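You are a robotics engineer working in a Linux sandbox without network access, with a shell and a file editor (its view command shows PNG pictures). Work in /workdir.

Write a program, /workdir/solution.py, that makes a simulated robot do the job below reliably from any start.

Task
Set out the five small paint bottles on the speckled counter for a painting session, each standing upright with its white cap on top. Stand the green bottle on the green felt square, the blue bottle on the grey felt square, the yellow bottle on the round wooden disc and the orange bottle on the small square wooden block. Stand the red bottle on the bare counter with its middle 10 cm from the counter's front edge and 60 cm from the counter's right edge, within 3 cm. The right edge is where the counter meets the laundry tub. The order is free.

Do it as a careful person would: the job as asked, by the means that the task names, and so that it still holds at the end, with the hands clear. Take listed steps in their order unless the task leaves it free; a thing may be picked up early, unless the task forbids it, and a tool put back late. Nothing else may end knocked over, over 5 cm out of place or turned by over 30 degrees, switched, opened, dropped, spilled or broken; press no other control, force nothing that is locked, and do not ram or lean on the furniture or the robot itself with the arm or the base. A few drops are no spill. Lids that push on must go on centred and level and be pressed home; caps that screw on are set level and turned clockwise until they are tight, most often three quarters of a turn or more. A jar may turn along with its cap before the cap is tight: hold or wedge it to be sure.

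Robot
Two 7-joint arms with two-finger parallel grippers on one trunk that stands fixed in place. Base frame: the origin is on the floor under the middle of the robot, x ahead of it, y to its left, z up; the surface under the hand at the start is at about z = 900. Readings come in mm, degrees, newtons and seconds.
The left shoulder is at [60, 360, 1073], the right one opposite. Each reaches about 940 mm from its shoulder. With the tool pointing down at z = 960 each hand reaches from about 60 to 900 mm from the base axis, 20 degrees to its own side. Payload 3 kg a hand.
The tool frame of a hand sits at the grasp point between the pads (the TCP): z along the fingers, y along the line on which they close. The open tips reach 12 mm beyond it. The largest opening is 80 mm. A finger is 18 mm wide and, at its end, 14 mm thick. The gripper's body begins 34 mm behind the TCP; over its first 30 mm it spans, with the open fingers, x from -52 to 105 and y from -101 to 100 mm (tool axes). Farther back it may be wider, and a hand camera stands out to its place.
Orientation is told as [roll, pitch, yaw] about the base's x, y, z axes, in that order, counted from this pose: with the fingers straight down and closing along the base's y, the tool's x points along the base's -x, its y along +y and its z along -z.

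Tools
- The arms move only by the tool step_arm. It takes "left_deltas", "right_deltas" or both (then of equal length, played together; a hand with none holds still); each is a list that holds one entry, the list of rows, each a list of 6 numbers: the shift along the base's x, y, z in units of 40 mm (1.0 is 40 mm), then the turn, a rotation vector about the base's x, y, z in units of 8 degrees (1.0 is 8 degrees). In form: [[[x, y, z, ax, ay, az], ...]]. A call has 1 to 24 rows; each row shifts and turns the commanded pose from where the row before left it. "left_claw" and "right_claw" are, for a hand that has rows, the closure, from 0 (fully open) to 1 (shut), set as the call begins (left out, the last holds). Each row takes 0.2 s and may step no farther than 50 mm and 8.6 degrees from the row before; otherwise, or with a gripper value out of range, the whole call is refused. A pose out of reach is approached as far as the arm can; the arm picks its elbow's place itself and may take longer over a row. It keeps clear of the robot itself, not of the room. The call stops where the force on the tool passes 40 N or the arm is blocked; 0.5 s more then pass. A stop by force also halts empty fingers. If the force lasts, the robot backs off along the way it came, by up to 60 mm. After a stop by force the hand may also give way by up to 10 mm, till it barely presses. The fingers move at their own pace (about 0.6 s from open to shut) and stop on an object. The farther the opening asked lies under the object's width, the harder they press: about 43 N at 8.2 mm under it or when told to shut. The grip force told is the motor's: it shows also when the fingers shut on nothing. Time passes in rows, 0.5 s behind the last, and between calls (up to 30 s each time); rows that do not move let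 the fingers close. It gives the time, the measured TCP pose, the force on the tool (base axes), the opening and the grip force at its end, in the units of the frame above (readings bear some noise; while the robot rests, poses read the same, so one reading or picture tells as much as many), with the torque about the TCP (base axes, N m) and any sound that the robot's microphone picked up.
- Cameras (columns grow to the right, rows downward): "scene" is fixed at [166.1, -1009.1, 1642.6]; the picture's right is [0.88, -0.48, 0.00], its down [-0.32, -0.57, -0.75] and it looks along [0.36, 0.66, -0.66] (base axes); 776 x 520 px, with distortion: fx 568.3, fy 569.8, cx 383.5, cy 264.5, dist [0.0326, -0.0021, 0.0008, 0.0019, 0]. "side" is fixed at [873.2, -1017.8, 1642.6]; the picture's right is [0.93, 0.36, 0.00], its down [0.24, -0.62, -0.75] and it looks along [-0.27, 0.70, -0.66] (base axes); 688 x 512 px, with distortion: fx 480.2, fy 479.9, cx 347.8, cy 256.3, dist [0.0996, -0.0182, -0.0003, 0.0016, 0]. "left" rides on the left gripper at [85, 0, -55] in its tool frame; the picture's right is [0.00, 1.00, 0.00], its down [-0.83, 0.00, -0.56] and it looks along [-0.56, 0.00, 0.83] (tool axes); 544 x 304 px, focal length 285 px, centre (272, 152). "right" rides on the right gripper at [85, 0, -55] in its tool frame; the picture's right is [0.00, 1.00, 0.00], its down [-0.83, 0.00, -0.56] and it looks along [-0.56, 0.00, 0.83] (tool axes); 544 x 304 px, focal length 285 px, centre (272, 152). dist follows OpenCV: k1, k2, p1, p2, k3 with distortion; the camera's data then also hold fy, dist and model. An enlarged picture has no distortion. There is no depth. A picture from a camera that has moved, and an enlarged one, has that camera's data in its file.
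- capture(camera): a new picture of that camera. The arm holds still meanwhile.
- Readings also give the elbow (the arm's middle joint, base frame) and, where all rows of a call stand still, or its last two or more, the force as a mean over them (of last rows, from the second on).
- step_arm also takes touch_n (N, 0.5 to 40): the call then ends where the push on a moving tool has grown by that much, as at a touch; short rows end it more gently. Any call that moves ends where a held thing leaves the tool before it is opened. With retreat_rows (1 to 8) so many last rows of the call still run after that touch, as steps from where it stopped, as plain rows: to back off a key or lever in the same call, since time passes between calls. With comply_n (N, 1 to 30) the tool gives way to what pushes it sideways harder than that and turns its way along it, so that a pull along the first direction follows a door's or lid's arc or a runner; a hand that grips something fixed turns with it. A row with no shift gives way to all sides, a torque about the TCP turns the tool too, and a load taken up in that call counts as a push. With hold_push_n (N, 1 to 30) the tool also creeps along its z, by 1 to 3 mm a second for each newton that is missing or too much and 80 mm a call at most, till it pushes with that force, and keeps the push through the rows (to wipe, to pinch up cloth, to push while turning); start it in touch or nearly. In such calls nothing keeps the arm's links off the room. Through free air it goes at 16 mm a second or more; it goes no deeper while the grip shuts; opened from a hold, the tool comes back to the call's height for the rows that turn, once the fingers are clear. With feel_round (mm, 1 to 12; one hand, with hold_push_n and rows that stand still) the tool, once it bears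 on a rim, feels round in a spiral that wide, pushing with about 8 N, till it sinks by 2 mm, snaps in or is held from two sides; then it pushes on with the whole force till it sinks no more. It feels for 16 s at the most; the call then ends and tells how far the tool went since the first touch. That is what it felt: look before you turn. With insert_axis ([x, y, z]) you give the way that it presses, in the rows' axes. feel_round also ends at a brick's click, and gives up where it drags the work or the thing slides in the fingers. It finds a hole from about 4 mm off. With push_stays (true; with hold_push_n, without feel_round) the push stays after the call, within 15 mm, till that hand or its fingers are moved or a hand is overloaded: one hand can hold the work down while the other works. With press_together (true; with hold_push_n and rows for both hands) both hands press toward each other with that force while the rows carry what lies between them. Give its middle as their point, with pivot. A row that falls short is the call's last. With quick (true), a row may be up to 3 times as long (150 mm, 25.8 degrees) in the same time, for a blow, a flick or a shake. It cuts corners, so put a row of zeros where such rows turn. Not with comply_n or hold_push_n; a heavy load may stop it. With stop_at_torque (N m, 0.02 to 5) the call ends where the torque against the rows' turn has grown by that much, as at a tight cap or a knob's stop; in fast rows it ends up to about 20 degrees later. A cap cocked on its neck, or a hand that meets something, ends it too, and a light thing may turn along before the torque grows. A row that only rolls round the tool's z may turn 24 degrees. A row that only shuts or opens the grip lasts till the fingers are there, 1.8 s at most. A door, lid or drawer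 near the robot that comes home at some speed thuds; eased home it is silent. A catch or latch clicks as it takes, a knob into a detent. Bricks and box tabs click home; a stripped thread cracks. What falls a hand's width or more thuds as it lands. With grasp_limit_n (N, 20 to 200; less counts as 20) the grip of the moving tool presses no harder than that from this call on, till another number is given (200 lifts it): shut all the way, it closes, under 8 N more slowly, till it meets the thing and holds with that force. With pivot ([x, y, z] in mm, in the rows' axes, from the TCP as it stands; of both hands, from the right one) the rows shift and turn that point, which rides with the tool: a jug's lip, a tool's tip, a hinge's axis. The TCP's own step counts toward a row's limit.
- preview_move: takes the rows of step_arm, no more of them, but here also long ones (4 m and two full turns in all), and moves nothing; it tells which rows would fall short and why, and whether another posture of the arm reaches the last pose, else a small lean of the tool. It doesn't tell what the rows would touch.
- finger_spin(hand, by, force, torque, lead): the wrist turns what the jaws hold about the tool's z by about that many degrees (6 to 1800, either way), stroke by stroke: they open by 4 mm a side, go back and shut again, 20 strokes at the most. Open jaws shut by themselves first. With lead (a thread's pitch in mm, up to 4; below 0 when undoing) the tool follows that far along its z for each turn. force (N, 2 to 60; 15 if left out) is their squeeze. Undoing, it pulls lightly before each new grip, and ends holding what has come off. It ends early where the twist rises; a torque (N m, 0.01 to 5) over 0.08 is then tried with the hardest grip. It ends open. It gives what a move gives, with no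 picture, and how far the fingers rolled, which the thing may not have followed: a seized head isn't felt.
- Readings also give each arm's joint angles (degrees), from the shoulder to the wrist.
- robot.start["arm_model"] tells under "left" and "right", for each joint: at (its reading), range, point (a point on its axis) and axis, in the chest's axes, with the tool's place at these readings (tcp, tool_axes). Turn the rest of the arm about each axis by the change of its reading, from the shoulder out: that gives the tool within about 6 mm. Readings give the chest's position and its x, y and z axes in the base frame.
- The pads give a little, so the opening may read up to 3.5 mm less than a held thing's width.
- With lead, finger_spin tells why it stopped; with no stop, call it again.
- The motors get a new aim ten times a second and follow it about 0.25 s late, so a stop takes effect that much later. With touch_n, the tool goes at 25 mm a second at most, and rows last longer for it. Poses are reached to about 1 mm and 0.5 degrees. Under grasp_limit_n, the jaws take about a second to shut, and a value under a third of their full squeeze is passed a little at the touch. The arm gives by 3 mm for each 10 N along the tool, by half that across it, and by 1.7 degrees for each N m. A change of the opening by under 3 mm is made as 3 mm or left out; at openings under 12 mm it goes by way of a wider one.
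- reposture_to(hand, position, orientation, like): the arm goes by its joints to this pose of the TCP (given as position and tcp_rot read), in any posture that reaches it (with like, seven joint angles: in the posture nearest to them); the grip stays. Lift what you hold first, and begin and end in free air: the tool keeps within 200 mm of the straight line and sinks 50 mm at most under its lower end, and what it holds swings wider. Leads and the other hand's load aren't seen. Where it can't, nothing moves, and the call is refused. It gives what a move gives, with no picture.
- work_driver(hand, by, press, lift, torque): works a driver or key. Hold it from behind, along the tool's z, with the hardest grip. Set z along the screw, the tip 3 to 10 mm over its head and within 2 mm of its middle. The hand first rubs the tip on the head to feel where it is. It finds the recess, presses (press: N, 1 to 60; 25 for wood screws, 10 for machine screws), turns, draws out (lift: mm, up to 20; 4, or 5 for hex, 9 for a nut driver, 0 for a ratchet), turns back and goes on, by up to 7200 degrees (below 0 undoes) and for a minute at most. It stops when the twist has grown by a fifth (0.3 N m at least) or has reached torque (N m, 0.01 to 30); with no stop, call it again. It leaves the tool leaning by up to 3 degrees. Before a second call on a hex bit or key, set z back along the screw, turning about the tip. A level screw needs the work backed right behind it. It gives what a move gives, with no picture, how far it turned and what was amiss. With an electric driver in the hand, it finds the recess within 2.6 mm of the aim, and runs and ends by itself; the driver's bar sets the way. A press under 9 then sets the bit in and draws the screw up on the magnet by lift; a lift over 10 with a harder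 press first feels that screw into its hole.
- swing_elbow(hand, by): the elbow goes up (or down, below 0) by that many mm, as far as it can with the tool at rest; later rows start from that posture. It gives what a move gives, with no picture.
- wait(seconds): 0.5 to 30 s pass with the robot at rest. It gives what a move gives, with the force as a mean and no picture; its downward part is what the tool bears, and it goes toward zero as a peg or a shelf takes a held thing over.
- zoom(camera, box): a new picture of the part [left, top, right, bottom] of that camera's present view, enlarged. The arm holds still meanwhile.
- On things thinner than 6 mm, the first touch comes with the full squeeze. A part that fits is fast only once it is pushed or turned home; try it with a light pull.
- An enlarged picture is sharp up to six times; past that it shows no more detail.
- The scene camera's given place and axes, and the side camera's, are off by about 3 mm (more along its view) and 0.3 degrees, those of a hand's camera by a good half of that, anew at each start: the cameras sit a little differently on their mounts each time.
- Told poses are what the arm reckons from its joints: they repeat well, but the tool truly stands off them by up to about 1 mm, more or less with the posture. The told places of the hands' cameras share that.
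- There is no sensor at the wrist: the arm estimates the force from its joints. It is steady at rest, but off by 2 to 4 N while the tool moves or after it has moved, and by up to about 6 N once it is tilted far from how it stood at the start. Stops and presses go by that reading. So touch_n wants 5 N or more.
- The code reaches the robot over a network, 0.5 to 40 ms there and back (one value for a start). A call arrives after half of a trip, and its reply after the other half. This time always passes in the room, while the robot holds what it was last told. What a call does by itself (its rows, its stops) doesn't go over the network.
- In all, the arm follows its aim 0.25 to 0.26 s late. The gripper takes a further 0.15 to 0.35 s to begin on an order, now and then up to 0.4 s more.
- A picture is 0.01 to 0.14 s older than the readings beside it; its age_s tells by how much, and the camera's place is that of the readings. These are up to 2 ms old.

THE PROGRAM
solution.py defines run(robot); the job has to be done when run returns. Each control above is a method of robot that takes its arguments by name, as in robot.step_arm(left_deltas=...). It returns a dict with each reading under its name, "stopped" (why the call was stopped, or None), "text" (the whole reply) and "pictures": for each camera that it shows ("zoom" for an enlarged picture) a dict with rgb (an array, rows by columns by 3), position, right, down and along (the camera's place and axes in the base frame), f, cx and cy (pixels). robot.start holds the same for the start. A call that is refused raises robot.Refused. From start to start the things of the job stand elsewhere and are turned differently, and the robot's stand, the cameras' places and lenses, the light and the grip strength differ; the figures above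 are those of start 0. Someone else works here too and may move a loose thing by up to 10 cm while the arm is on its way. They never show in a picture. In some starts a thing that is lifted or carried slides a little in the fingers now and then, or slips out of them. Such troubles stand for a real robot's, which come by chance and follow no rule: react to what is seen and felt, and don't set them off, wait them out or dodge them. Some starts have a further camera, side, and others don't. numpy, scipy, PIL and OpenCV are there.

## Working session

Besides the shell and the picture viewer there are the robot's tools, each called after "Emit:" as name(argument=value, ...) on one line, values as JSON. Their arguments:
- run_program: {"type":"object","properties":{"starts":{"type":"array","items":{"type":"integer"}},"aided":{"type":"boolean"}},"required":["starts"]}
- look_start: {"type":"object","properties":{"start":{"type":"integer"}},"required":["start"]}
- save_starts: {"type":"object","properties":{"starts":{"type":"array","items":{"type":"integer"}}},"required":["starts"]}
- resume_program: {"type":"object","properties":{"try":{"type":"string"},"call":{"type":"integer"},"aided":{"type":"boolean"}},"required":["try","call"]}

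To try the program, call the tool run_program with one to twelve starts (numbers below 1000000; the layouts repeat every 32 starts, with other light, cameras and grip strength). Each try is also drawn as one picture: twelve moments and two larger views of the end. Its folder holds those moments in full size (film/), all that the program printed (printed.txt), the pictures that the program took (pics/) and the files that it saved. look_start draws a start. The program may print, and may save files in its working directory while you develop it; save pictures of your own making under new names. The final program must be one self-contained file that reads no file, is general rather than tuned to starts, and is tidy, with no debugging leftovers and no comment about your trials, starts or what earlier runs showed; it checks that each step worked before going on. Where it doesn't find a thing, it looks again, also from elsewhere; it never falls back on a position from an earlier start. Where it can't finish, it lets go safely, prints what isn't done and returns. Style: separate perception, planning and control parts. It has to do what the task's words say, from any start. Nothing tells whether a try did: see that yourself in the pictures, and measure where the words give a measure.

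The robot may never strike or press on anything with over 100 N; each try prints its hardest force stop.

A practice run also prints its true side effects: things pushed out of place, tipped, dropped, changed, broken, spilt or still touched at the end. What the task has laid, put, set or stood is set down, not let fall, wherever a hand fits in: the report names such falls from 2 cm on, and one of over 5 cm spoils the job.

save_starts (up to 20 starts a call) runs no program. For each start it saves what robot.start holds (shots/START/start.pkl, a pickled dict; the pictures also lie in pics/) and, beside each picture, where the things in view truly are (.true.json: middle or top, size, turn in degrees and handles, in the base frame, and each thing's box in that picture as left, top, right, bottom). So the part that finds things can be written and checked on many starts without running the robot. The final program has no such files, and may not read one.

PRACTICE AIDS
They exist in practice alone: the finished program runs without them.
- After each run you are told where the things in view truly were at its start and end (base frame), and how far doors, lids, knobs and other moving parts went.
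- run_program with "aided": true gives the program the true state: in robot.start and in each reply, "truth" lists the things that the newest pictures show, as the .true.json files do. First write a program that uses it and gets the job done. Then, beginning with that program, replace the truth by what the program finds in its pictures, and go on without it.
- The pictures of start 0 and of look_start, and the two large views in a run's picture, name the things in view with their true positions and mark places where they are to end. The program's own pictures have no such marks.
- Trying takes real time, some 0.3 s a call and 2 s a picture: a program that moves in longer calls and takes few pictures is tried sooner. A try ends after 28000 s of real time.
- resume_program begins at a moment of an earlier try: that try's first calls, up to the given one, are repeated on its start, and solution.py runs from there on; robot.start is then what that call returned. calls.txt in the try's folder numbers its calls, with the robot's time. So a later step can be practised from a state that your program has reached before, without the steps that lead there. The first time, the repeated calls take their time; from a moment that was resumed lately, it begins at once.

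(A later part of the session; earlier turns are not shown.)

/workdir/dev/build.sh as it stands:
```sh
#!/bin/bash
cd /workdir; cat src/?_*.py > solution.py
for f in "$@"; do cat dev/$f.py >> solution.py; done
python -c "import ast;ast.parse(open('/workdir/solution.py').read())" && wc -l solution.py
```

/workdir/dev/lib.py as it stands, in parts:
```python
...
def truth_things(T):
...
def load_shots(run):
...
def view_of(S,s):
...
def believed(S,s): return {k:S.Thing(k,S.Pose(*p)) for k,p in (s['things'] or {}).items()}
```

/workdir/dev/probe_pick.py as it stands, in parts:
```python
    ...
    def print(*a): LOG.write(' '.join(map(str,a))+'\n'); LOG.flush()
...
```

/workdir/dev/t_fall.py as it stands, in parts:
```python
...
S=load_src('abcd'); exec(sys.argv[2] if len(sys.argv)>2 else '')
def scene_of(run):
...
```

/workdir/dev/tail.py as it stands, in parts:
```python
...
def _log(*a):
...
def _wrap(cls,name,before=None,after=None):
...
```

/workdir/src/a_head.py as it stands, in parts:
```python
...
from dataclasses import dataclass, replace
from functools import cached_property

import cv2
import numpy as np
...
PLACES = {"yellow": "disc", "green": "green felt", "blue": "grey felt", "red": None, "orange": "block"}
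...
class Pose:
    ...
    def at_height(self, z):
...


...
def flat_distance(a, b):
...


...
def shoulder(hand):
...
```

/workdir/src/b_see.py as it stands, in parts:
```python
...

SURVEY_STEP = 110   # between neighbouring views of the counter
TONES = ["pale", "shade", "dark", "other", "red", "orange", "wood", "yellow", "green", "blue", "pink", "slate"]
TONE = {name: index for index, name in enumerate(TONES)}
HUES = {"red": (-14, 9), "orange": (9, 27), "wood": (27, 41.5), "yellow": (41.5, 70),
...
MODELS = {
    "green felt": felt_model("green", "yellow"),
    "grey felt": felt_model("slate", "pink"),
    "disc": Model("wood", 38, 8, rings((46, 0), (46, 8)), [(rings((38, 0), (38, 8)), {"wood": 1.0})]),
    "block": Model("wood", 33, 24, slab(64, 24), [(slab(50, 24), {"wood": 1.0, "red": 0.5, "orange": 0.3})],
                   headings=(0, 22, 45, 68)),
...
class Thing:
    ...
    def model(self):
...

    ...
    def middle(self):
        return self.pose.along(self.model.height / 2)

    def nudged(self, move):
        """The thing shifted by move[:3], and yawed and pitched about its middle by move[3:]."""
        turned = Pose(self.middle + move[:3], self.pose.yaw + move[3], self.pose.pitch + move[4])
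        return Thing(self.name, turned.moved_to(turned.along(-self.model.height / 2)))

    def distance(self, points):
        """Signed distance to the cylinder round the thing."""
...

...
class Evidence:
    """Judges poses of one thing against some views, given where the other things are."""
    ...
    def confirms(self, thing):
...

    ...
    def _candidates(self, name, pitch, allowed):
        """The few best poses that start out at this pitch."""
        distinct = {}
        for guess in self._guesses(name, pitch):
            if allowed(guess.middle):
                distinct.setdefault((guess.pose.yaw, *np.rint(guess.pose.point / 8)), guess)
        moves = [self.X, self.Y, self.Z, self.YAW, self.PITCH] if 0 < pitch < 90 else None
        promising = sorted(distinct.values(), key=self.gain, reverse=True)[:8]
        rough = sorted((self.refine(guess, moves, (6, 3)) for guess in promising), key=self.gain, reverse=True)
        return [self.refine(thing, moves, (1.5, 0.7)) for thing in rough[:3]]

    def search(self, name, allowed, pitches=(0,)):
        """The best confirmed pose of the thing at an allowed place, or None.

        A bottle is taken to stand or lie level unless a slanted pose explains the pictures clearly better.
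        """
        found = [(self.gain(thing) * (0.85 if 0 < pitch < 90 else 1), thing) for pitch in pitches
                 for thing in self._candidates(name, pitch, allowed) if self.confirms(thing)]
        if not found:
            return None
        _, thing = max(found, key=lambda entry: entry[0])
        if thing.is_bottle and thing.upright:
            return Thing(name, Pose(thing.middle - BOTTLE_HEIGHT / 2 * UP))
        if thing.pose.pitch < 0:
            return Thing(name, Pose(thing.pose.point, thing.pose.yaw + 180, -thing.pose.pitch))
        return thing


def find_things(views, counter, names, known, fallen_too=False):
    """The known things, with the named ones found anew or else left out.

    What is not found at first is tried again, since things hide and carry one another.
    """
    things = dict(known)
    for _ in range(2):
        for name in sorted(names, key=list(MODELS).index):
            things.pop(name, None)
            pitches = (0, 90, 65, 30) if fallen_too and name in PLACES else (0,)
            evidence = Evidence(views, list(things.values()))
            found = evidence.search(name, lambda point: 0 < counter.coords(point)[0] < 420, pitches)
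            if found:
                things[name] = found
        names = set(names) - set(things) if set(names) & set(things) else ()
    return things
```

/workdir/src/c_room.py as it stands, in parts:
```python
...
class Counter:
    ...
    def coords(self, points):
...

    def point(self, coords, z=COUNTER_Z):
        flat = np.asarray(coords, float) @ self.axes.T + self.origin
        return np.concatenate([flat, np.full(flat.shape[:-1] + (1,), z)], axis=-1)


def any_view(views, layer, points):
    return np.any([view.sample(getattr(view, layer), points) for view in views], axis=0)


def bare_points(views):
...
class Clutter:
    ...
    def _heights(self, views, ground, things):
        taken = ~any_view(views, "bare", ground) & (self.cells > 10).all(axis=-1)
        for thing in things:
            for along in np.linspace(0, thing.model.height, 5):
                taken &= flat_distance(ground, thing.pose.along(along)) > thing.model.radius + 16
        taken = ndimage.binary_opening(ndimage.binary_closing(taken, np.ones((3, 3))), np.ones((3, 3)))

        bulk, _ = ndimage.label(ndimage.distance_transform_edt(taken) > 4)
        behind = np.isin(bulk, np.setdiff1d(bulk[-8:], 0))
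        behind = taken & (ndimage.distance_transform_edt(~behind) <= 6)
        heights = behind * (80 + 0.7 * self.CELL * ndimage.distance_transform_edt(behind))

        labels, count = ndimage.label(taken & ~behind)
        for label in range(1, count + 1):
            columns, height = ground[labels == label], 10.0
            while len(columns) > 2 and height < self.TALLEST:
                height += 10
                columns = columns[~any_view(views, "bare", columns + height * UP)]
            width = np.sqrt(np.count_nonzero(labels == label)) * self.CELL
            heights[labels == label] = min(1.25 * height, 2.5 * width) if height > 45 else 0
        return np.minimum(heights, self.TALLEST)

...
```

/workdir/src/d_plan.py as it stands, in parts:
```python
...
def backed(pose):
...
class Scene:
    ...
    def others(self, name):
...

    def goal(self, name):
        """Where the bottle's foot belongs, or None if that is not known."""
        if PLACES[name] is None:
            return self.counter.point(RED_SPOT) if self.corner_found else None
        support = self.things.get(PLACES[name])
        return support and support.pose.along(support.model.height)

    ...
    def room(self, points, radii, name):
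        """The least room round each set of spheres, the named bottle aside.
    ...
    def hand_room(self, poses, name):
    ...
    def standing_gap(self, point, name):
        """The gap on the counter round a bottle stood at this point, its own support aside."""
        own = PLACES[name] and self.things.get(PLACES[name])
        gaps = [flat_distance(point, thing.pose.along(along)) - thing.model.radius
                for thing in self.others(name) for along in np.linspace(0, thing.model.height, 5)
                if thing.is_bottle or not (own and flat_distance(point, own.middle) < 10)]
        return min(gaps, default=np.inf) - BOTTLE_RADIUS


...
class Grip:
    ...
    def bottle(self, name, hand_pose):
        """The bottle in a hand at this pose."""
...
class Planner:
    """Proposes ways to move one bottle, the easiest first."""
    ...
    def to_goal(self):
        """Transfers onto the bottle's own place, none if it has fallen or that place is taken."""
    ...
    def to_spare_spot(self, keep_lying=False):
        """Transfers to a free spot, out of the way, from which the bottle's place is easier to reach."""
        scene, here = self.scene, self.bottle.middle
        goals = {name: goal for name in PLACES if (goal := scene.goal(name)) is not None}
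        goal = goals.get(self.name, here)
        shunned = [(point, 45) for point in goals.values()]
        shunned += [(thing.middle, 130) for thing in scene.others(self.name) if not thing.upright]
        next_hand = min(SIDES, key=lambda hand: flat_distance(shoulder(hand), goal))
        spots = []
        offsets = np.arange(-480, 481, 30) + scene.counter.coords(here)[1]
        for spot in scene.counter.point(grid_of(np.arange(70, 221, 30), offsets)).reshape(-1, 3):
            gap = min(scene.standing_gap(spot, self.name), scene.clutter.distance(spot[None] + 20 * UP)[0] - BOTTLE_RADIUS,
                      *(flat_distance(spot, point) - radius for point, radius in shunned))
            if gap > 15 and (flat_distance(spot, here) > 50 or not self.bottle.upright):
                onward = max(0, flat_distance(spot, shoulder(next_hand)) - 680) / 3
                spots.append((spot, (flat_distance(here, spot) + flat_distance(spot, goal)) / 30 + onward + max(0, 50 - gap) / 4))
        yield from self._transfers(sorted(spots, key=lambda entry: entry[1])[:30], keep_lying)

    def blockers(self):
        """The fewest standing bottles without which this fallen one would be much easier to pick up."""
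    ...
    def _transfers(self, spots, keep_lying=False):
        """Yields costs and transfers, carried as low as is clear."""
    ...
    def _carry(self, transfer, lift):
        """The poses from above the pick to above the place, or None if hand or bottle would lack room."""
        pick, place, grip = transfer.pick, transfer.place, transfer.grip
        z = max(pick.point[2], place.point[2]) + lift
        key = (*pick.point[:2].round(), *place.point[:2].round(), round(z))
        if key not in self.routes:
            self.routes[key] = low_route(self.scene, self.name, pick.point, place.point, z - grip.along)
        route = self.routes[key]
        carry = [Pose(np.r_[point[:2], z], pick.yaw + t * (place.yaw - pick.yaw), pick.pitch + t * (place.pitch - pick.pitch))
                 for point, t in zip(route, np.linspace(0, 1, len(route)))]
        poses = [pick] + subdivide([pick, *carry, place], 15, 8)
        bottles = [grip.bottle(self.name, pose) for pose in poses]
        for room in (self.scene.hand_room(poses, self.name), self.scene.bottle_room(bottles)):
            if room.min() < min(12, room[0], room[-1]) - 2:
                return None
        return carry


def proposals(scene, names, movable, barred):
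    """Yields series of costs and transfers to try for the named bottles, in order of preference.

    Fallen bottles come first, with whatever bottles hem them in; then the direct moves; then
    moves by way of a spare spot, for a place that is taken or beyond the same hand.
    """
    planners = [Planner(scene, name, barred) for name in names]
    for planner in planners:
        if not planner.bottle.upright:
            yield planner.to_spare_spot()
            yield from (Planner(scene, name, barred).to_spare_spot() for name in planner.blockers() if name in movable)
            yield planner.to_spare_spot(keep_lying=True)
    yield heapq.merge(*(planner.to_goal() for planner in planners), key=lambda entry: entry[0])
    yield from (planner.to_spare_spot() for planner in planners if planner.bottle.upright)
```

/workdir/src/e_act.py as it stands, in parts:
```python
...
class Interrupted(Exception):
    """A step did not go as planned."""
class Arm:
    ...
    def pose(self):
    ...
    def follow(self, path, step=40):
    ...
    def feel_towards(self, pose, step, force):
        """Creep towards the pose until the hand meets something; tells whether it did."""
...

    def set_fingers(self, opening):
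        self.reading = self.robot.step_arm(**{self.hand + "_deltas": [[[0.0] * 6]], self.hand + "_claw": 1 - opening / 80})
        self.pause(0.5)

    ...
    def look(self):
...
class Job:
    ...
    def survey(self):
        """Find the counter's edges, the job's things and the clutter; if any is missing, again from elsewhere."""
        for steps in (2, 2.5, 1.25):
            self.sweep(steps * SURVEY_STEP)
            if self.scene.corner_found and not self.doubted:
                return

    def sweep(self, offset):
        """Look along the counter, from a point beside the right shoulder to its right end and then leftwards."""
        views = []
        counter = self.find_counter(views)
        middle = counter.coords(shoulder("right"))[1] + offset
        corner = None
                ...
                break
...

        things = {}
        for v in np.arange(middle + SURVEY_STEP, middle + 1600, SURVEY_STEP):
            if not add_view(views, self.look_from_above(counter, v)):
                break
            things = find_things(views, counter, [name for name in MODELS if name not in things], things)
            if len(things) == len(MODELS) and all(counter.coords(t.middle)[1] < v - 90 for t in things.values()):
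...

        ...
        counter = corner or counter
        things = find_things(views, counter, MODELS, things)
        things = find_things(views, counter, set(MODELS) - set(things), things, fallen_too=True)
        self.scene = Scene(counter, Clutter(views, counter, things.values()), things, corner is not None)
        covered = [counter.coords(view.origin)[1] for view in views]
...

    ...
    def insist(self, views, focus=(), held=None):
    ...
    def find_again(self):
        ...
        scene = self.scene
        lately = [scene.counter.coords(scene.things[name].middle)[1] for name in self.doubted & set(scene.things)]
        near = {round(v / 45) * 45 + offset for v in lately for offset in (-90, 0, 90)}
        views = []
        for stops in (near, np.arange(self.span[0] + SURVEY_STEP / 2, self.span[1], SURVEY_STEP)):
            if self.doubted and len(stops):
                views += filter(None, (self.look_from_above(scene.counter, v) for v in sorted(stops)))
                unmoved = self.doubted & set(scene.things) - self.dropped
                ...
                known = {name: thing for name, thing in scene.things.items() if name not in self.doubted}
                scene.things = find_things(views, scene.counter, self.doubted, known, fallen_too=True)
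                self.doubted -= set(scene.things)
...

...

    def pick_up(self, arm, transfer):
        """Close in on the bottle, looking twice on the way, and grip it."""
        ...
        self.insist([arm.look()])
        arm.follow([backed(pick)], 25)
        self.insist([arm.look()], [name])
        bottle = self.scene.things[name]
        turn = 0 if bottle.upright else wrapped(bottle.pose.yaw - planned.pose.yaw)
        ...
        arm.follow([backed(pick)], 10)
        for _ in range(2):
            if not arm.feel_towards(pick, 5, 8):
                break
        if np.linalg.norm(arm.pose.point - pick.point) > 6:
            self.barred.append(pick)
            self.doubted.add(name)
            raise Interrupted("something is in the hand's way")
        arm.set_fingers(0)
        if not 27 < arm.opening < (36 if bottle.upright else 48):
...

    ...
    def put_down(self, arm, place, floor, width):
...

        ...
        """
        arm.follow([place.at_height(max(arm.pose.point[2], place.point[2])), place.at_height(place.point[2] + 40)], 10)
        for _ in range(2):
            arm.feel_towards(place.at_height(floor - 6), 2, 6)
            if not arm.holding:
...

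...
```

View /workdir/dev/s.png

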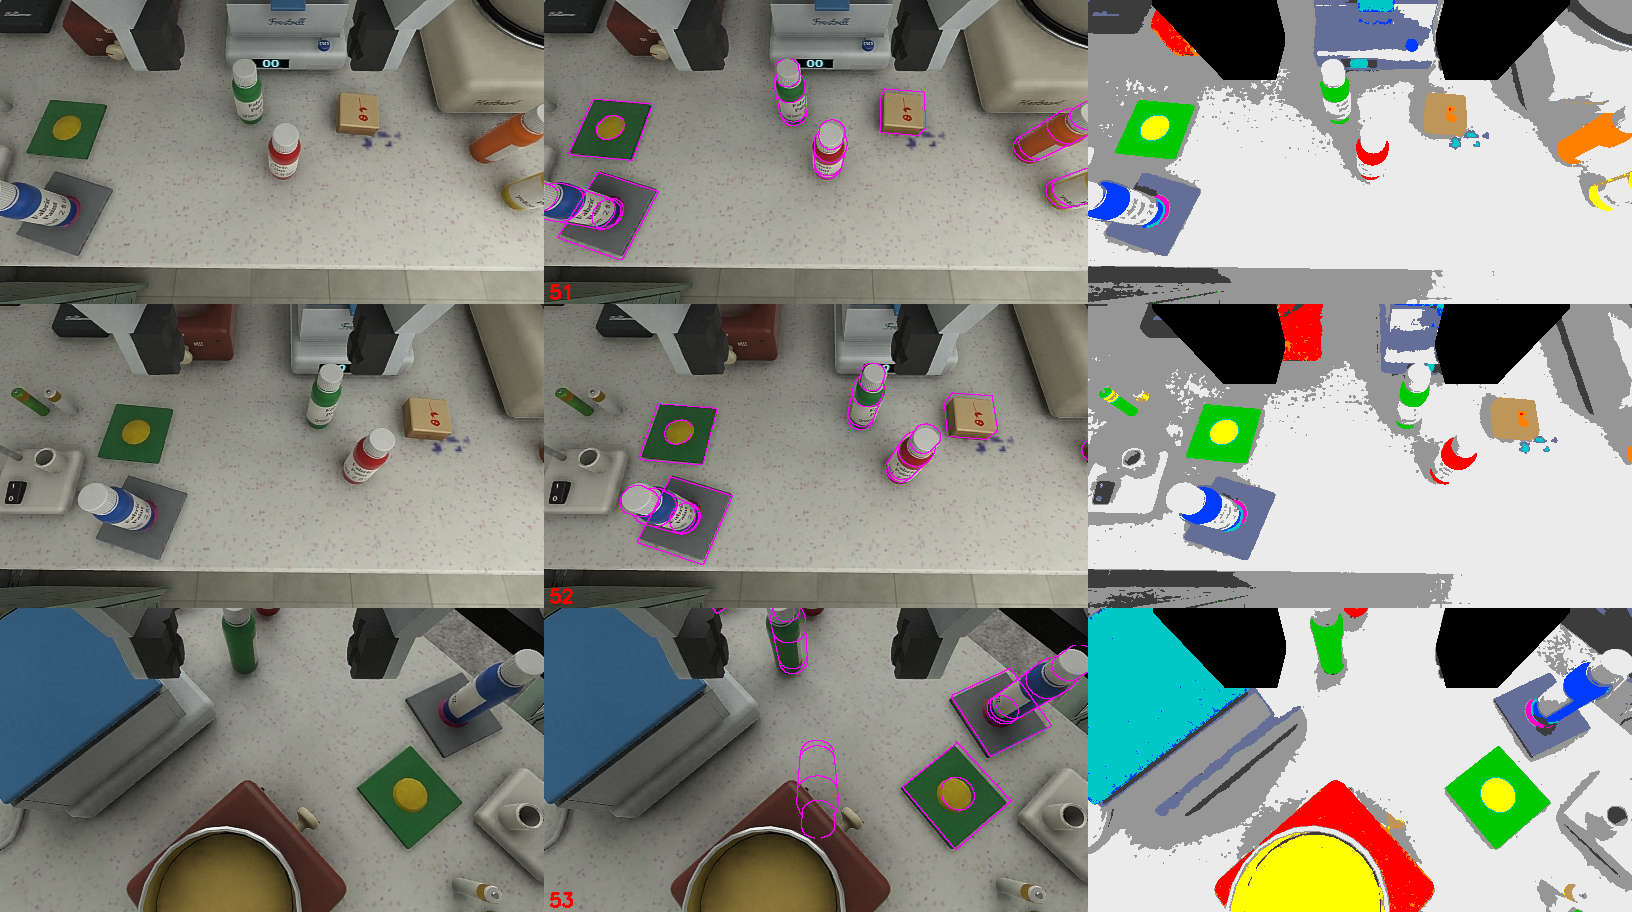

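```bash
cd /workdir && cp -r src /tmp/src_before && python - <<'E'
def edit(p,*pairs):
    s=open(p).read()
    for a,b in pairs:
        assert s.count(a)==1,(p,a,s.count(a)); s=s.replace(a,b)
    open(p,'w').write(s)

edit('src/b_see.py',
('''SURVEY_STEP = 110   # between neighbouring views of the counter
''','''SURVEY_STEP = 110   # between neighbouring views of the counter
STANDING, ANY_PITCH = (0,), (0, 90, 65, 30)
'''),
('''        return self.pose.along(self.model.height / 2)

''','''        return self.pose.along(self.model.height / 2)

    @property
    def axis(self):
        return np.array([self.pose.along(length) for length in np.linspace(0, self.model.height, 5)])

'''),
('''            if allowed(guess.middle):
''','''            if allowed(guess):
'''),
('''    def search(self, name, allowed, pitches=(0,)):''','''    def search(self, name, allowed, pitches):'''),
('''                 for thing in self._candidates(name, pitch, allowed) if self.confirms(thing)]''',
 '''                 for thing in self._candidates(name, pitch, allowed) if allowed(thing) and self.confirms(thing)]'''),
('''def find_things(views, counter, names, known, fallen_too=False):''','''def find_things(views, names, known, allowed, pitches=STANDING):'''),
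('''            pitches = (0, 90, 65, 30) if fallen_too and name in PLACES else (0,)
            evidence = Evidence(views, list(things.values()))
            found = evidence.search(name, lambda point: 0 < counter.coords(point)[0] < 420, pitches)
''','''            found = Evidence(views, list(things.values())).search(name, allowed, pitches if name in PLACES else STANDING)
'''))

edit('src/c_room.py',
('''        return np.concatenate([flat, np.full(flat.shape[:-1] + (1,), z)], axis=-1)

''','''        return np.concatenate([flat, np.full(flat.shape[:-1] + (1,), z)], axis=-1)

    def bears(self, thing):
        """Whether the thing is on that part of the counter which the hands can work on."""
        return 0 < self.coords(thing.middle)[0] < 420

'''),
('''        for thing in things:
            for along in np.linspace(0, thing.model.height, 5):
                taken &= flat_distance(ground, thing.pose.along(along)) > thing.model.radius + 16
''','''        for thing in things:
            for point in thing.axis:
                taken &= flat_distance(ground, point) > thing.model.radius + 16
'''))

edit('src/d_plan.py',
('''    def goal(self, name):
''','''    def admits(self, thing):
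        """Whether the thing can be there; a fallen bottle cannot be within the clutter, which may resemble one."""
        return self.counter.bears(thing) and (thing.upright or self.clutter.distance(thing.axis[1:-1]).min() > 0)

    def goal(self, name):
'''),
('''        gaps = [flat_distance(point, thing.pose.along(along)) - thing.model.radius
                for thing in self.others(name) for along in np.linspace(0, thing.model.height, 5)
''','''        gaps = [flat_distance(point, thing.axis).min() - thing.model.radius for thing in self.others(name)
'''),
('''        yield from self._transfers(sorted(spots, key=lambda entry: entry[1])[:30], keep_lying)
''','''        for cost, transfer in self._transfers(sorted(spots, key=itemgetter(1))[:30], keep_lying):
            if scene.hand_room([transfer.place], self.name)[0] > 5:
                yield cost, transfer
'''),
('''            if room.min() < min(12, room[0], room[-1]) - 2:
                return None
        return carry
''','''            if room.min() < min(12, room[0], room[-1]) - 2:
                return None
        return carry if self.scene.hand_room(carry, self.name).min() > 0 else None
'''),
('''    planners = [Planner(scene, name, barred) for name in names]
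    for planner in planners:
        if not planner.bottle.upright:
            yield planner.to_spare_spot()
            yield from (Planner(scene, name, barred).to_spare_spot() for name in planner.blockers() if name in movable)
            yield planner.to_spare_spot(keep_lying=True)
    yield heapq.merge(*(planner.to_goal() for planner in planners), key=lambda entry: entry[0])
''','''    planners = [Planner(scene, name, barred) for name in names]
    fallen = [planner for planner in planners if not planner.bottle.upright]
    yield from (planner.to_spare_spot() for planner in fallen)
    for planner in fallen:
        yield from (Planner(scene, name, barred).to_spare_spot() for name in planner.blockers() if name in movable)
        yield planner.to_spare_spot(keep_lying=True)
    yield heapq.merge(*(planner.to_goal() for planner in planners), key=itemgetter(0))
'''))
edit('src/b_see.py',('max(found, key=lambda entry: entry[0])','max(found, key=itemgetter(0))'))
edit('src/a_head.py',('from functools import cached_property\n','from functools import cached_property\nfrom operator import itemgetter\n'))

edit('src/e_act.py',
('''    def set_fingers(self, opening):''','''    def creep_to(self, pose):
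        """Go to the pose by touch, with a second try after a stop; tells whether the hand got there."""
        for _ in range(2):
            if not self.feel_towards(pose, 5, 8):
                break
        return np.linalg.norm(self.pose.point - pose.point) < 6

    def set_fingers(self, opening):'''),
('''        for steps in (2, 2.5, 1.25):
            self.sweep(steps * SURVEY_STEP)
''','''        for steps, pitches in ((2, STANDING), (2.5, STANDING), (1.25, ANY_PITCH)):
            self.sweep(steps * SURVEY_STEP, pitches)
'''),
('''    def sweep(self, offset):
        """Look along the counter, from a point beside the right shoulder to its right end and then leftwards."""
''','''    def sweep(self, offset, pitches):
        """Look along the counter, from a point beside the right shoulder to its right end and then leftwards.

        To the left, where a wall may stand, the hand goes no farther than it must to see all that it can reach.
        """
'''),
('''        for v in np.arange(middle + SURVEY_STEP, middle + 1600, SURVEY_STEP):''',
 '''        for v in np.arange(middle + SURVEY_STEP, counter.coords(shoulder("left"))[1] + 380, SURVEY_STEP):'''),
('''find_things(views, counter, [name for name in MODELS if name not in things], things)''','''find_things(views, set(MODELS) - set(things), things, counter.bears)'''),
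('''        things = find_things(views, counter, MODELS, things)
        things = find_things(views, counter, set(MODELS) - set(things), things, fallen_too=True)
''','''        things = find_things(views, MODELS, things, counter.bears)
        things = find_things(views, set(MODELS) - set(things), things, counter.bears, pitches)
'''),
('''        lately = [scene.counter.coords(scene.things[name].middle)[1] for name in self.doubted & set(scene.things)]
        near = {round(v / 45) * 45 + offset for v in lately for offset in (-90, 0, 90)}
        views = []
        for stops in (near, np.arange(self.span[0] + SURVEY_STEP / 2, self.span[1], SURVEY_STEP)):
            if self.doubted and len(stops):
''','''        lately = {name: scene.things[name].middle for name in self.doubted & set(scene.things)}

        def nearby(thing):
            return thing.name in lately and flat_distance(thing.middle, lately[thing.name]) < 160 and scene.admits(thing)

        near = {round(scene.counter.coords(point)[1] / 45) * 45 + offset for point in lately.values() for offset in (-90, 0, 90)}
        all_along = np.arange(self.span[0] + SURVEY_STEP / 2, self.span[1], SURVEY_STEP)
        views = []
        for stops, allowed in ((near, nearby), (all_along, scene.admits)):
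            if self.doubted and len(stops):
'''),
('''find_things(views, scene.counter, self.doubted, known, fallen_too=True)''','''find_things(views, self.doubted, known, allowed, ANY_PITCH)'''),
('''        arm.follow([backed(pick)], 25)
        self.insist([arm.look()], [name])
''','''        self.close_in(arm, backed(pick), transfer)
        self.insist([arm.look()], [name])
'''),
('''        for _ in range(2):
            if not arm.feel_towards(pick, 5, 8):
                break
        if np.linalg.norm(arm.pose.point - pick.point) > 6:
            self.barred.append(pick)
            self.doubted.add(name)
            raise Interrupted("something is in the hand's way")
''','''        self.close_in(arm, pick, transfer)
'''),
('''    def pick_up(self, arm, transfer):''','''    def close_in(self, arm, pose, transfer):
        if not arm.creep_to(pose):
            self.barred.append(transfer.pick)
            self.doubted.add(transfer.name)
            raise Interrupted("something is in the hand's way")

    def pick_up(self, arm, transfer):'''),
('''        arm.follow([place.at_height(max(arm.pose.point[2], place.point[2])), place.at_height(place.point[2] + 40)], 10)
        for _ in range(2):
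''','''        arm.follow([place.at_height(max(arm.pose.point[2], place.point[2] + 40))], 10)
        for _ in range(2):
'''))
E
sed -n '/def put_down/,/def let_go/p' src/e_act.py; grep -c "touch_n': 6" runs/01[45]*/log.txt | head -3; grep -h -B1 "touch_n': 6" runs/01[345]*/log.txt | grep -A1 "touch_n': 6" | grep -c . ; cat dev/t_fall.py
```

```text
    def put_down(self, arm, place, floor, width):
        """Lower the bottle until it bears on something; tells whether that was its place.

        A bottle may have slid down a little, and by more if the fingers have closed further than this width.
        """
        arm.follow([place.at_height(max(arm.pose.point[2], place.point[2] + 40))], 10)
        for _ in range(2):
            arm.feel_towards(place.at_height(floor - 6), 2, 6)
            if not arm.holding:
                raise Interrupted("the bottle slipped out")
            if arm.pose.point[2] < place.point[2] + (13 if arm.opening > width - 1 else 36):
                return True
        return False

    def let_go(self, arm):
runs/014_start111/log.txt:5
runs/014_start116/log.txt:5
runs/014_start117/log.txt:5
410
"""offline: how often is a fallen bottle within the planner's means"""
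import sys,time; sys.path.insert(0,'/workdir/dev')
from lib import *
from scipy import ndimage
from collections import Counter
S=load_src('abcd'); exec(sys.argv[2] if len(sys.argv)>2 else '')
def scene_of(run):
    d=pickle.load(open(f'/workdir/runs/{run}/scene.pkl','rb')); c=S.Counter(d['origin'],d['heading'])
    class C(S.Clutter):
        def _heights(s,*a): return d['heights']
    return S.Scene(c,C([],c,[]),{k:S.Thing(k,S.Pose(*p)) for k,p in d['things'].items()},True)
if __name__=='__main__':
  rng=np.random.default_rng(1); res=Counter(); bad=[]
  for run in [d.split('/')[-1] for d in sorted(glob.glob('/workdir/runs/009*')+glob.glob('/workdir/runs/011*'))]:
    base=scene_of(run)
    for _ in range(int(sys.argv[1])):
        sc=base.without([]); name=str(rng.choice(list(S.PLACES)))
        for k in S.PLACES:
            if k!=name and rng.random()<.5: sc.things[k]=S.Thing(k,S.Pose(sc.goal(k)))
        R=S.low_route(sc,name,sc.things[name].middle,sc.goal(name),950)
        for _ in range(100):
            p=R[rng.integers(len(R))]; y=rng.uniform(0,360); t=S.Thing(name,S.Pose(p+16.5*S.UP+S.direction(y)*rng.uniform(0,25)+S.direction(y+90)*rng.normal(0,12),y,90))
            ax=t.pose.carry(S.box_points((0,),(0,),(10,50,90)))
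            if min(o.distance(ax).min() for o in sc.others(name) if not o.is_flat)>16 and sc.clutter.distance(ax).min()>10 and sc.counter.coords(t.middle)[0]>15: break
        else: continue
        sc.things[name]=t; P=S.Planner(sc,name,[]); a,b=P._pick_cost(t,False),P._pick_cost(t,True); g=P.blockers()
        k='stand' if a<np.inf else 'blockers' if g else 'lay' if b<np.inf else 'none'
        res[k]+=1
        if k=='none': bad.append((name,*sc.counter.coords(t.middle).round(),round((y-sc.counter.heading)%360)))
  print(res); print([tuple(x if isinstance(x,str) else int(x) for x in b) for b in bad[:14]])
```

```bash
cd /workdir && cat > dev/t_again.py <<'E'
"""offline: replay the near stage of every logged search"""
import sys,re; sys.path.insert(0,'/workdir/dev'); args=sys.argv[1:]; sys.argv=sys.argv[:1]
from t_fall import *
for d in sorted(sum((glob.glob('/workdir/runs/%s*'%a) for a in args),[])):
    run=d.split('/')[-1]; L=open(d+'/log.txt').read().split('\n'); sh=None
    for i,l in enumerate(L):
        if not l.startswith('FIND_AGAIN'): continue
        names=set(re.findall(r"'([\w ]+)'",l)); idx=[]
        for x in L[i+1:]:
            if not x.startswith('   #'): break
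            m=re.search(r'shot (\d+)',x)
            if m: idx.append(int(m.group(1)))
        if len(names)!=1 or not idx: continue
        name,=names; sh=sh or load_shots(run); sc=scene_of(run); sc.things=believed(S,sh[idx[0]])
        if name not in sc.things: continue
        was=sc.things.pop(name).middle; views=[view_of(S,sh[k]) for k in idx[:3]]
        got=S.find_things(views,{name},sc.things,lambda t:S.flat_distance(t.middle,was)<160 and sc.admits(t),S.ANY_PITCH).get(name)
        try: tr=np.array(truth_things(sh[idx[1]]['truth'])[name]['centre'])
        except Exception: tr=None
        old=re.search(r'(?:\) |\d )'+name+r'\(([^)]*)\)',x)
        print(run,name,'old',old and old.group(1),'new',got and (sc.counter.coords(got.middle).round().tolist(),round(got.pose.pitch)),'moved',got and round(S.flat_distance(got.middle,was)),'err',None if tr is None or not got else round(np.linalg.norm(got.middle-tr)),flush=True)
E
python dev/t_again.py 012 014 015 2>&1 | cut -c1-150
```

```text
012_start10 blue old 116,983,z916,y286,p90 new ([116.0, 983.0], 90) moved 30 err 3
012_start10 green old 182,852,z916,y338,p90 new ([182.0, 852.0], 90) moved 24 err 4
012_start10 green old 90,842,z916,y39,p90 new ([90.0, 842.0], 90) moved 18 err 2
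012_start10 green old 98,894,z916,y281,p90 new ([98.0, 894.0], 90) moved 21 err 2
012_start10 green old 137,887,z916,y323,p90 new ([137.0, 887.0], 90) moved 52 err 4
012_start10 green old 125,900,z916,y314,p90 new ([125.0, 900.0], 90) moved 17 err 3
012_start10 green old 131,904,z900,y0,p0 new ([131.0, 905.0], 0) moved 4 err 2
012_start11 yellow old 41,555,z900,y0,p0 new ([41.0, 555.0], 0) moved 1 err 1
012_start11 blue old 144,1011,z916,y327,p90 new ([144.0, 1011.0], 90) moved 35 err 4
012_start11 green old 55,964,z900,y0,p0 new ([55.0, 964.0], 0) moved 2 err 2
012_start12 blue old 127,1011,z916,y150,p90 new ([127.0, 1011.0], 90) moved 40 err 2
012_start12 blue old 211,928,z916,y7,p90 new ([211.0, 928.0], 90) moved 28 err 5
012_start12 blue old 194,927,z916,y7,p90 new ([194.0, 927.0], 90) moved 13 err 4
012_start12 yellow old 96,455,z916,y356,p90 new ([96.0, 455.0], 90) moved 77 err 3
012_start12 orange old 148,597,z920,y51,p77 new ([147.0, 597.0], 78) moved 10 err 8
012_start12 orange old 148,597,z920,y51,p77 new ([148.0, 597.0], 74) moved 8 err 6
012_start12 red old 92,787,z900,y0,p0 new ([92.0, 787.0], 0) moved 38 err 3
012_start13 green old 117,996,z916,y242,p90 new ([117.0, 996.0], 90) moved 36 err 4
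012_start13 yellow old 85,425,z924,y262,p90 new ([85.0, 425.0], 90) moved 31 err 3
012_start22 orange old 88,953,z916,y11,p90 new None moved None err None
012_start22 red old 110,724,z916,y43,p90 new ([110.0, 724.0], 90) moved 40 err 2
014_start119 orange old 183,672,z900,y0,p0 new ([183.0, 671.0], 0) moved 4 err None
014_start125 red old 131,694,z916,y300,p90 new ([131.0, 694.0], 90) moved 63 err None
014_start126 red old 98,713,z900,y0,p0 new ([99.0, 713.0], 0) moved 41 err None
014_start126 red old 101,684,z900,y0,p0 new ([102.0, 684.0], 0) moved 41 err None
014_start126 red old 98,682,z900,y0,p0 new ([98.0, 682.0], 0) moved 4 err None
014_start126 red old 35,602,z916,y181,p90 new ([35.0, 602.0], 90) moved 65 err None
015_start10 blue old 113,981,z916,y262,p90 new ([113.0, 981.0], 90) moved 33 err 3
015_start10 green old 70,958,z900,y0,p0 new ([70.0, 958.0], 0) moved 3 err 2
015_start10 blue old 100,952,z900,y0,p0 new ([100.0, 952.0], 0) moved 4 err 2
015_start10 red old 277,978,z930,y48,p48 new ([115.0, 796.0], 0) moved 2 err 1
015_start10 red old 114,798,z900,y0,p0 new None moved None err None
015_start12 blue old 131,1019,z916,y146,p90 new ([131.0, 1019.0], 90) moved 41 err 3
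015_start12 yellow old 103,514,z916,y-14,p90 new ([103.0, 514.0], 90) moved 31 err 3
015_start12 red old 99,597,z900,y0,p0 new ([99.0, 597.0], 0) moved 3 err 2
015_start22 orange old 124,934,z916,y22,p90 new ([124.0, 934.0], 90) moved 132 err 1
015_start22 red old 98,724,z916,y45,p90 new ([98.0, 724.0], 90) moved 39 err 2
015_start22 green old 182,1063,z906,y0,p0 new ([182.0, 1062.0], 0) moved 4 err 2
015_start27 yellow old 83,366,z916,y237,p90 new ([83.0, 366.0], 90) moved 82 err 1
015_start27 red old 76,666,z916,y131,p90 new ([76.0, 666.0], 90) moved 35 err 2
015_start30 green old 114,977,z916,y355,p90 new ([114.0, 977.0], 90) moved 54 err 3
015_start30 yellow old None new None moved None err None
015_start30 yellow old None new None moved None err None
015_start4 blue old 83,930,z916,y130,p90 new ([83.0, 930.0], 90) moved 59 err 3
015_start4 green old 132,996,z916,y77,p90 new ([132.0, 996.0], 90) moved 40 err 2
015_start4 green old 131,995,z916,y77,p90 new ([131.0, 995.0], 90) moved 3 err 2
015_start4 green old 73,991,z900,y0,p0 new ([74.0, 991.0], 0) moved 0 err 2
015_start4 yellow old 90,544,z900,y0,p0 new ([90.0, 544.0], 0) moved 17 err 1
```

```bash
cd /workdir && python - <<'E'
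import sys,re; sys.path.insert(0,'/workdir/dev'); sys.argv=sys.argv[:1]
from t_fall import *
run='012_start22'; sh=load_shots(run); sc=scene_of(run)
L=open(f'runs/{run}/log.txt').read().split('\n'); i=[k for k,l in enumerate(L) if l.startswith('FIND_AGAIN')][0]
idx=[int(m.group(1)) for x in L[i+1:i+14] if (m:=re.search(r'shot (\d+)',x))][:3]
sc.things=believed(S,sh[idx[0]]); was=sc.things.pop('orange').middle
got=S.find_things([view_of(S,sh[k]) for k in idx],{'orange'},sc.things,sc.admits,S.ANY_PITCH)['orange']; print(S.flat_distance(got.middle,was),sc.counter.coords(got.middle))
E
cat > dev/sc_miss.py <<'E'

# scenario: one thing is not recognised in the first sweeps (1 or 2 of them)
_blind={}
def _prepare(job,robot):
    rng=np.random.default_rng(int(abs(robot.start['left_position'][0]*10)))
    _blind.update(name=str(rng.choice(list(MODELS))),sweeps=int(rng.integers(1,4))); _log('STAGED blind',_blind)
_search=Evidence.search
Evidence.search=lambda s,name,*a: None if name==_blind['name'] and _blind['sweeps']>0 else _search(s,name,*a)
def _swept(j,r,t): _blind['sweeps']-=1; _log('SWEPT',j.span,j.doubted)
_wrap(Job,'sweep',after=_swept)
E
dev/build.sh tail sc_miss
```

```text
166.98946778196756 [ 88.21847594 952.86287567]
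1490 solution.py
```

Emit:
run_program(starts=[14,26,31,20], aided=true)

```text
start 14: the program ran to its end; ended at 351 s after 261 calls; force stops 0; side effects: none; picture: runs/016_start14/film.png
truly, at the start (base frame, mm): paint bottle middle [495.0, -254.0, 949.0], turned -45.0 degrees; felt patch middle [666.0, -264.0, 903.0], turned 6.0 degrees; paint bottle middle [599.0, -323.0, 949.0], turned 40.0 degrees; felt patch middle [580.0, -198.0, 903.0], turned -45.0 degrees; paint bottle middle [212.0, -561.0, 949.0], turned 100.0 degrees; wooden blank middle [177.0, -679.0, 904.0], turned -29.0 degrees; paint bottle middle [246.0, -620.0, 949.0], turned -176.0 degrees; printing block middle [291.0, -453.0, 912.0], turned -130.0 degrees; paint bottle middle [396.0, -420.0, 949.0], turned 147.0 degrees; dye counter top top [311.0, -537.0, 900.0], turned -135.0 degrees; ultrasonic cleaner start key middle [505.0, -561.0, 942.0], slid to -0.0 (shut 0.0, open 3.0); ultrasonic cleaner lid middle [601.0, -586.0, 999.0], turned to -0.0 degrees (shut 0.0, open 95.0); magnifier light middle [685.0, -111.0, 969.0], turned -135.0 degrees; magnifier light switch middle [688.0, -105.0, 920.0], turned to -10.0 degrees (shut -10.0, open 10.0); ultrasonic cleaner middle [592.0, -578.0, 948.0], turned -135.0 degrees; dye pot middle [347.0, -799.0, 1035.0], turned -135.0 degrees
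truly, at the end (base frame, mm): paint bottle middle [666.0, -264.0, 955.0], turned -25.0 degrees; felt patch middle [666.0, -264.0, 903.0], turned 6.0 degrees; paint bottle middle [579.0, -198.0, 955.0], turned 40.0 degrees; felt patch middle [580.0, -198.0, 903.0], turned -45.0 degrees; paint bottle middle [178.0, -679.0, 957.0], turned -50.0 degrees; wooden blank middle [177.0, -679.0, 904.0], turned -29.0 degrees; paint bottle middle [294.0, -454.0, 973.0], turned -176.0 degrees; printing block middle [291.0, -453.0, 912.0], turned -130.0 degrees; paint bottle middle [293.0, -551.0, 949.0], turned 137.0 degrees; dye counter top top [311.0, -537.0, 900.0], turned -135.0 degrees; magnifier light middle [685.0, -111.0, 969.0], turned -135.0 degrees; magnifier light switch middle [688.0, -105.0, 920.0], turned to -10.0 degrees (shut -10.0, open 10.0); spare battery middle [757.0, -205.0, 925.0], turned -45.0 degrees; flat battery middle [785.0, -176.0, 925.0], turned -45.0 degrees; batik wax pot dial middle [702.0, -362.0, 932.0], turned to 0.0 degrees (shut 0.0, open 140.0); batik wax pot middle [760.0, -420.0, 955.0], turned -135.0 degrees
truly, parts that move: ultrasonic cleaner start key slides from 0 (shut) to 3 (open) mm: -0 at the start, -0 to -0 on the way, -0 at the end; ultrasonic cleaner lid turns from 0 (shut) to 95 (open) degrees: -0 at the start, -0 to -0 on the way, -0 at the end; magnifier light switch turns from -10 (shut) to 10 (open) degrees: -10 at the start, -10 to -10 on the way, -10 at the end; batik wax pot dial turns from 0 (shut) to 140 (open) degrees: 0 at the start, 0 to 0 on the way, 0 at the end; label printer print key slides from 0 (shut) to 3 (open) mm: -0 at the start, -0 to -0 on the way, -0 at the end; hot plate dial turns from 0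 (shut) to 160 (open) degrees: 0 at the start, 0 to 0 on the way, 0 at the end; wool wash bottle pump slides from 0 (shut) to 16 (open) mm: -0 at the start, -0 to -0 on the way, -0 at the end; kettle switch turns from 0 (shut) to 14 (open) degrees: 0 at the start, 0 to 0 on the way, 0 at the end
All five bottles stand on their places.
calls 261 shots 78 clock 350.6 cpu 70

start 26: the program ran to its end; ended at 379 s after 277 calls; force stops 0; side effects: none; picture: runs/016_start26/film.png
truly, at the start (base frame, mm): paint bottle middle [580.0, 170.0, 949.0], turned 0.0 degrees; felt patch middle [747.0, 287.0, 903.0], turned 85.0 degrees; paint bottle middle [740.0, 169.0, 949.0], turned -19.0 degrees; felt patch middle [588.0, 256.0, 903.0], turned -151.0 degrees; paint bottle middle [589.0, -247.0, 949.0], turned 35.0 degrees; wooden blank middle [625.0, -368.0, 904.0], turned 3.0 degrees; paint bottle middle [685.0, -226.0, 949.0], turned 157.0 degrees; printing block middle [578.0, 104.0, 912.0], turned 91.0 degrees; paint bottle middle [639.0, 3.0, 949.0], turned 45.0 degrees; dye counter top top [650.0, -160.0, 900.0], turned -90.0 degrees; dye pot middle [860.0, -320.0, 1035.0], turned -90.0 degrees; hot plate dial middle [707.0, -370.0, 939.0], turned to 0.0 degrees (shut 0.0, open 160.0); magnifier light middle [612.0, 406.0, 969.0], turned -90.0 degrees; hot plate middle [852.0, -320.0, 941.0], turned -90.0 degrees; magnifier light switch middle [612.0, 412.0, 920.0], turned to -10.0 degrees (shut -10.0, open 10.0); ultrasonic cleaner start key middle [804.0, -40.0, 942.0], slid to -0.0 (shut 0.0, open 3.0)
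truly, at the end (base frame, mm): paint bottle middle [749.0, 288.0, 955.0], turned 10.0 degrees; felt patch middle [747.0, 287.0, 903.0], turned 85.0 degrees; paint bottle middle [588.0, 258.0, 955.0], turned -19.0 degrees; felt patch middle [588.0, 256.0, 903.0], turned -151.0 degrees; paint bottle middle [625.0, -369.0, 957.0], turned 15.0 degrees; wooden blank middle [625.0, -368.0, 904.0], turned 3.0 degrees; paint bottle middle [579.0, 104.0, 973.0], turned 157.0 degrees; printing block middle [578.0, 104.0, 912.0], turned 91.0 degrees; paint bottle middle [629.0, -183.0, 949.0], turned 45.0 degrees; dye counter top top [650.0, -160.0, 900.0], turned -90.0 degrees; magnifier light middle [612.0, 406.0, 969.0], turned -90.0 degrees; magnifier light switch middle [612.0, 412.0, 920.0], turned to -10.0 degrees (shut -10.0, open 10.0); spare battery middle [730.0, 390.0, 925.0], turned 0.0 degrees; flat battery middle [730.0, 430.0, 925.0], turned 0.0 degrees; batik wax pot dial middle [802.0, 240.0, 932.0], turned to 0.0 degrees (shut 0.0, open 140.0); batik wax pot middle [885.0, 240.0, 955.0], turned -90.0 degrees
truly, parts that move: hot plate dial turns from 0 (shut) to 160 (open) degrees: 0 at the start, 0 to 0 on the way, 0 at the end; magnifier light switch turns from -10 (shut) to 10 (open) degrees: -10 at the start, -10 to -10 on the way, -10 at the end; ultrasonic cleaner start key slides from 0 (shut) to 3 (open) mm: -0 at the start, -0 to -0 on the way, -0 at the end; batik wax pot dial turns from 0 (shut) to 140 (open) degrees: 0 at the start, 0 to 0 on the way, 0 at the end; ultrasonic cleaner lid turns from 0 (shut) to 95 (open) degrees: -0 at the start, -0 to -0 on the way, -0 at the end; wool wash bottle pump slides from 0 (shut) to 16 (open) mm: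 -0 at the start, -0 to -0 on the way, -0 at the end; kettle switch turns from 0 (shut) to 14 (open) degrees: 0 at the start, 0 to 0 on the way, 0 at the end; kettle lid turns from 0 (shut) to 82 (open) degrees: -0 at the start, -0 to -0 on the way, -0 at the end
All five bottles stand on their places.
calls 277 shots 83 clock 379.1 cpu 73

start 31: the program ran to its end; ended at 419 s after 300 calls; force stops 0; side effects: none; picture: runs/016_start31/film.png
truly, at the start (base frame, mm): paint bottle middle [590.0, 261.0, 949.0], turned -48.0 degrees; felt patch middle [755.0, 400.0, 903.0], turned -9.0 degrees; paint bottle middle [704.0, 287.0, 949.0], turned 178.0 degrees; felt patch middle [600.0, 370.0, 903.0], turned 0.0 degrees; paint bottle middle [580.0, -150.0, 949.0], turned 0.0 degrees; wooden blank middle [592.0, -270.0, 904.0], turned 20.0 degrees; paint bottle middle [662.0, -169.0, 949.0], turned 107.0 degrees; printing block middle [707.0, 126.0, 912.0], turned 30.0 degrees; paint bottle middle [622.0, 135.0, 949.0], turned -133.0 degrees; dye counter top top [650.0, -60.0, 900.0], turned -90.0 degrees; hot plate dial middle [707.0, -270.0, 939.0], turned to 0.0 degrees (shut 0.0, open 160.0); dye jug middle [620.0, -420.0, 972.0], turned -90.0 degrees; magnifier light middle [612.0, 506.0, 969.0], turned -90.0 degrees; magnifier light switch middle [612.0, 512.0, 920.0], turned to -10.0 degrees (shut -10.0, open 10.0); dye pot middle [860.0, -220.0, 1035.0], turned -90.0 degrees; spare battery middle [730.0, 490.0, 925.0], turned 0.0 degrees
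truly, at the end (base frame, mm): paint bottle middle [755.0, 401.0, 955.0], turned -48.0 degrees; felt patch middle [755.0, 400.0, 903.0], turned -9.0 degrees; paint bottle middle [598.0, 372.0, 955.0], turned 177.0 degrees; felt patch middle [600.0, 370.0, 903.0], turned 0.0 degrees; paint bottle middle [592.0, -270.0, 957.0], turned -30.0 degrees; wooden blank middle [592.0, -270.0, 904.0], turned 20.0 degrees; paint bottle middle [709.0, 128.0, 973.0], turned 113.0 degrees; printing block middle [707.0, 126.0, 912.0], turned 30.0 degrees; paint bottle middle [632.0, -80.0, 949.0], turned -137.0 degrees; dye counter top top [650.0, -60.0, 900.0], turned -90.0 degrees; magnifier light middle [612.0, 506.0, 969.0], turned -90.0 degrees; magnifier light switch middle [612.0, 512.0, 920.0], turned to -10.0 degrees (shut -10.0, open 10.0); spare battery middle [730.0, 490.0, 925.0], turned 0.0 degrees; flat battery middle [730.0, 530.0, 925.0], turned 0.0 degrees; batik wax pot dial middle [802.0, 340.0, 932.0], turned to 0.0 degrees (shut 0.0, open 140.0); batik wax pot middle [885.0, 340.0, 955.0], turned -90.0 degrees
truly, parts that move: hot plate dial turns from 0 (shut) to 160 (open) degrees: 0 at the start, 0 to 0 on the way, 0 at the end; magnifier light switch turns from -10 (shut) to 10 (open) degrees: -10 at the start, -10 to -10 on the way, -10 at the end; ultrasonic cleaner start key slides from 0 (shut) to 3 (open) mm: -0 at the start, -0 to -0 on the way, -0 at the end; batik wax pot dial turns from 0 (shut) to 140 (open) degrees: 0 at the start, 0 to 0 on the way, 0 at the end; ultrasonic cleaner lid turns from 0 (shut) to 95 (open) degrees: -0 at the start, -0 to -0 on the way, -0 at the end; wool wash bottle pump slides from 0 (shut) to 16 (open) mm: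 -0 at the start, -0 to -0 on the way, -0 at the end; kettle switch turns from 0 (shut) to 14 (open) degrees: 0 at the start, 0 to 0 on the way, 0 at the end; kettle lid turns from 0 (shut) to 82 (open) degrees: -0 at the start, -0 to -0 on the way, -0 at the end
Interrupted: stopped in row 5 (left hand): the held thing left the tool; the commanded pose is now the measured one
All five bottles stand on their places.
calls 300 shots 81 clock 419.0 cpu 52

start 20: the program ran to its end; ended at 376 s after 262 calls; force stops 0; side effects: none; picture: runs/016_start20/film.png
truly, at the start (base frame, mm): paint bottle middle [580.0, 270.0, 949.0], turned 0.0 degrees; felt patch middle [746.0, 382.0, 903.0], turned -104.0 degrees; paint bottle middle [725.0, 290.0, 949.0], turned 168.0 degrees; felt patch middle [615.0, 345.0, 903.0], turned -89.0 degrees; paint bottle middle [593.0, -110.0, 949.0], turned -56.0 degrees; wooden blank middle [570.0, -195.0, 904.0], turned 5.0 degrees; paint bottle middle [676.0, -126.0, 949.0], turned -175.0 degrees; printing block middle [595.0, 179.0, 912.0], turned -76.0 degrees; paint bottle middle [640.0, 99.0, 949.0], turned 79.0 degrees; dye counter top top [650.0, -60.0, 900.0], turned -90.0 degrees; magnifier light middle [612.0, 506.0, 969.0], turned -90.0 degrees; magnifier light switch middle [612.0, 512.0, 920.0], turned to -10.0 degrees (shut -10.0, open 10.0); hot plate dial middle [707.0, -270.0, 939.0], turned to 0.0 degrees (shut 0.0, open 160.0); spare battery middle [730.0, 490.0, 925.0], turned 0.0 degrees; batik wax pot dial middle [802.0, 340.0, 932.0], turned to 0.0 degrees (shut 0.0, open 140.0); dye pot middle [860.0, -220.0, 1035.0], turned -90.0 degrees
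truly, at the end (base frame, mm): paint bottle middle [749.0, 381.0, 955.0], turned 11.0 degrees; felt patch middle [746.0, 382.0, 903.0], turned -104.0 degrees; paint bottle middle [616.0, 347.0, 955.0], turned -172.0 degrees; felt patch middle [615.0, 345.0, 903.0], turned -89.0 degrees; paint bottle middle [570.0, -195.0, 957.0], turned -56.0 degrees; wooden blank middle [570.0, -195.0, 904.0], turned 5.0 degrees; paint bottle middle [598.0, 180.0, 973.0], turned -175.0 degrees; printing block middle [595.0, 179.0, 912.0], turned -76.0 degrees; paint bottle middle [627.0, -76.0, 949.0], turned 80.0 degrees; dye counter top top [650.0, -60.0, 900.0], turned -90.0 degrees; magnifier light middle [612.0, 506.0, 969.0], turned -90.0 degrees; magnifier light switch middle [612.0, 512.0, 920.0], turned to -10.0 degrees (shut -10.0, open 10.0); spare battery middle [730.0, 490.0, 925.0], turned 0.0 degrees; flat battery middle [730.0, 530.0, 925.0], turned 0.0 degrees; batik wax pot dial middle [802.0, 340.0, 932.0], turned to 0.0 degrees (shut 0.0, open 140.0); batik wax pot middle [885.0, 340.0, 955.0], turned -90.0 degrees
truly, parts that move: magnifier light switch turns from -10 (shut) to 10 (open) degrees: -10 at the start, -10 to -10 on the way, -10 at the end; hot plate dial turns from 0 (shut) to 160 (open) degrees: 0 at the start, 0 to 0 on the way, 0 at the end; batik wax pot dial turns from 0 (shut) to 140 (open) degrees: 0 at the start, 0 to 0 on the way, 0 at the end; ultrasonic cleaner start key slides from 0 (shut) to 3 (open) mm: -0 at the start, -0 to -0 on the way, -0 at the end; ultrasonic cleaner lid turns from 0 (shut) to 95 (open) degrees: -0 at the start, -0 to -0 on the way, -0 at the end; wool wash bottle pump slides from 0 (shut) to 16 (open)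 mm: -0 at the start, -0 to -0 on the way, -0 at the end; kettle switch turns from 0 (shut) to 14 (open) degrees: 0 at the start, 0 to 0 on the way, 0 at the end; kettle lid turns from 0 (shut) to 82 (open) degrees: -0 at the start, -0 to -0 on the way, -0 at the end
All five bottles stand on their places.
calls 262 shots 77 clock 375.7 cpu 79
```

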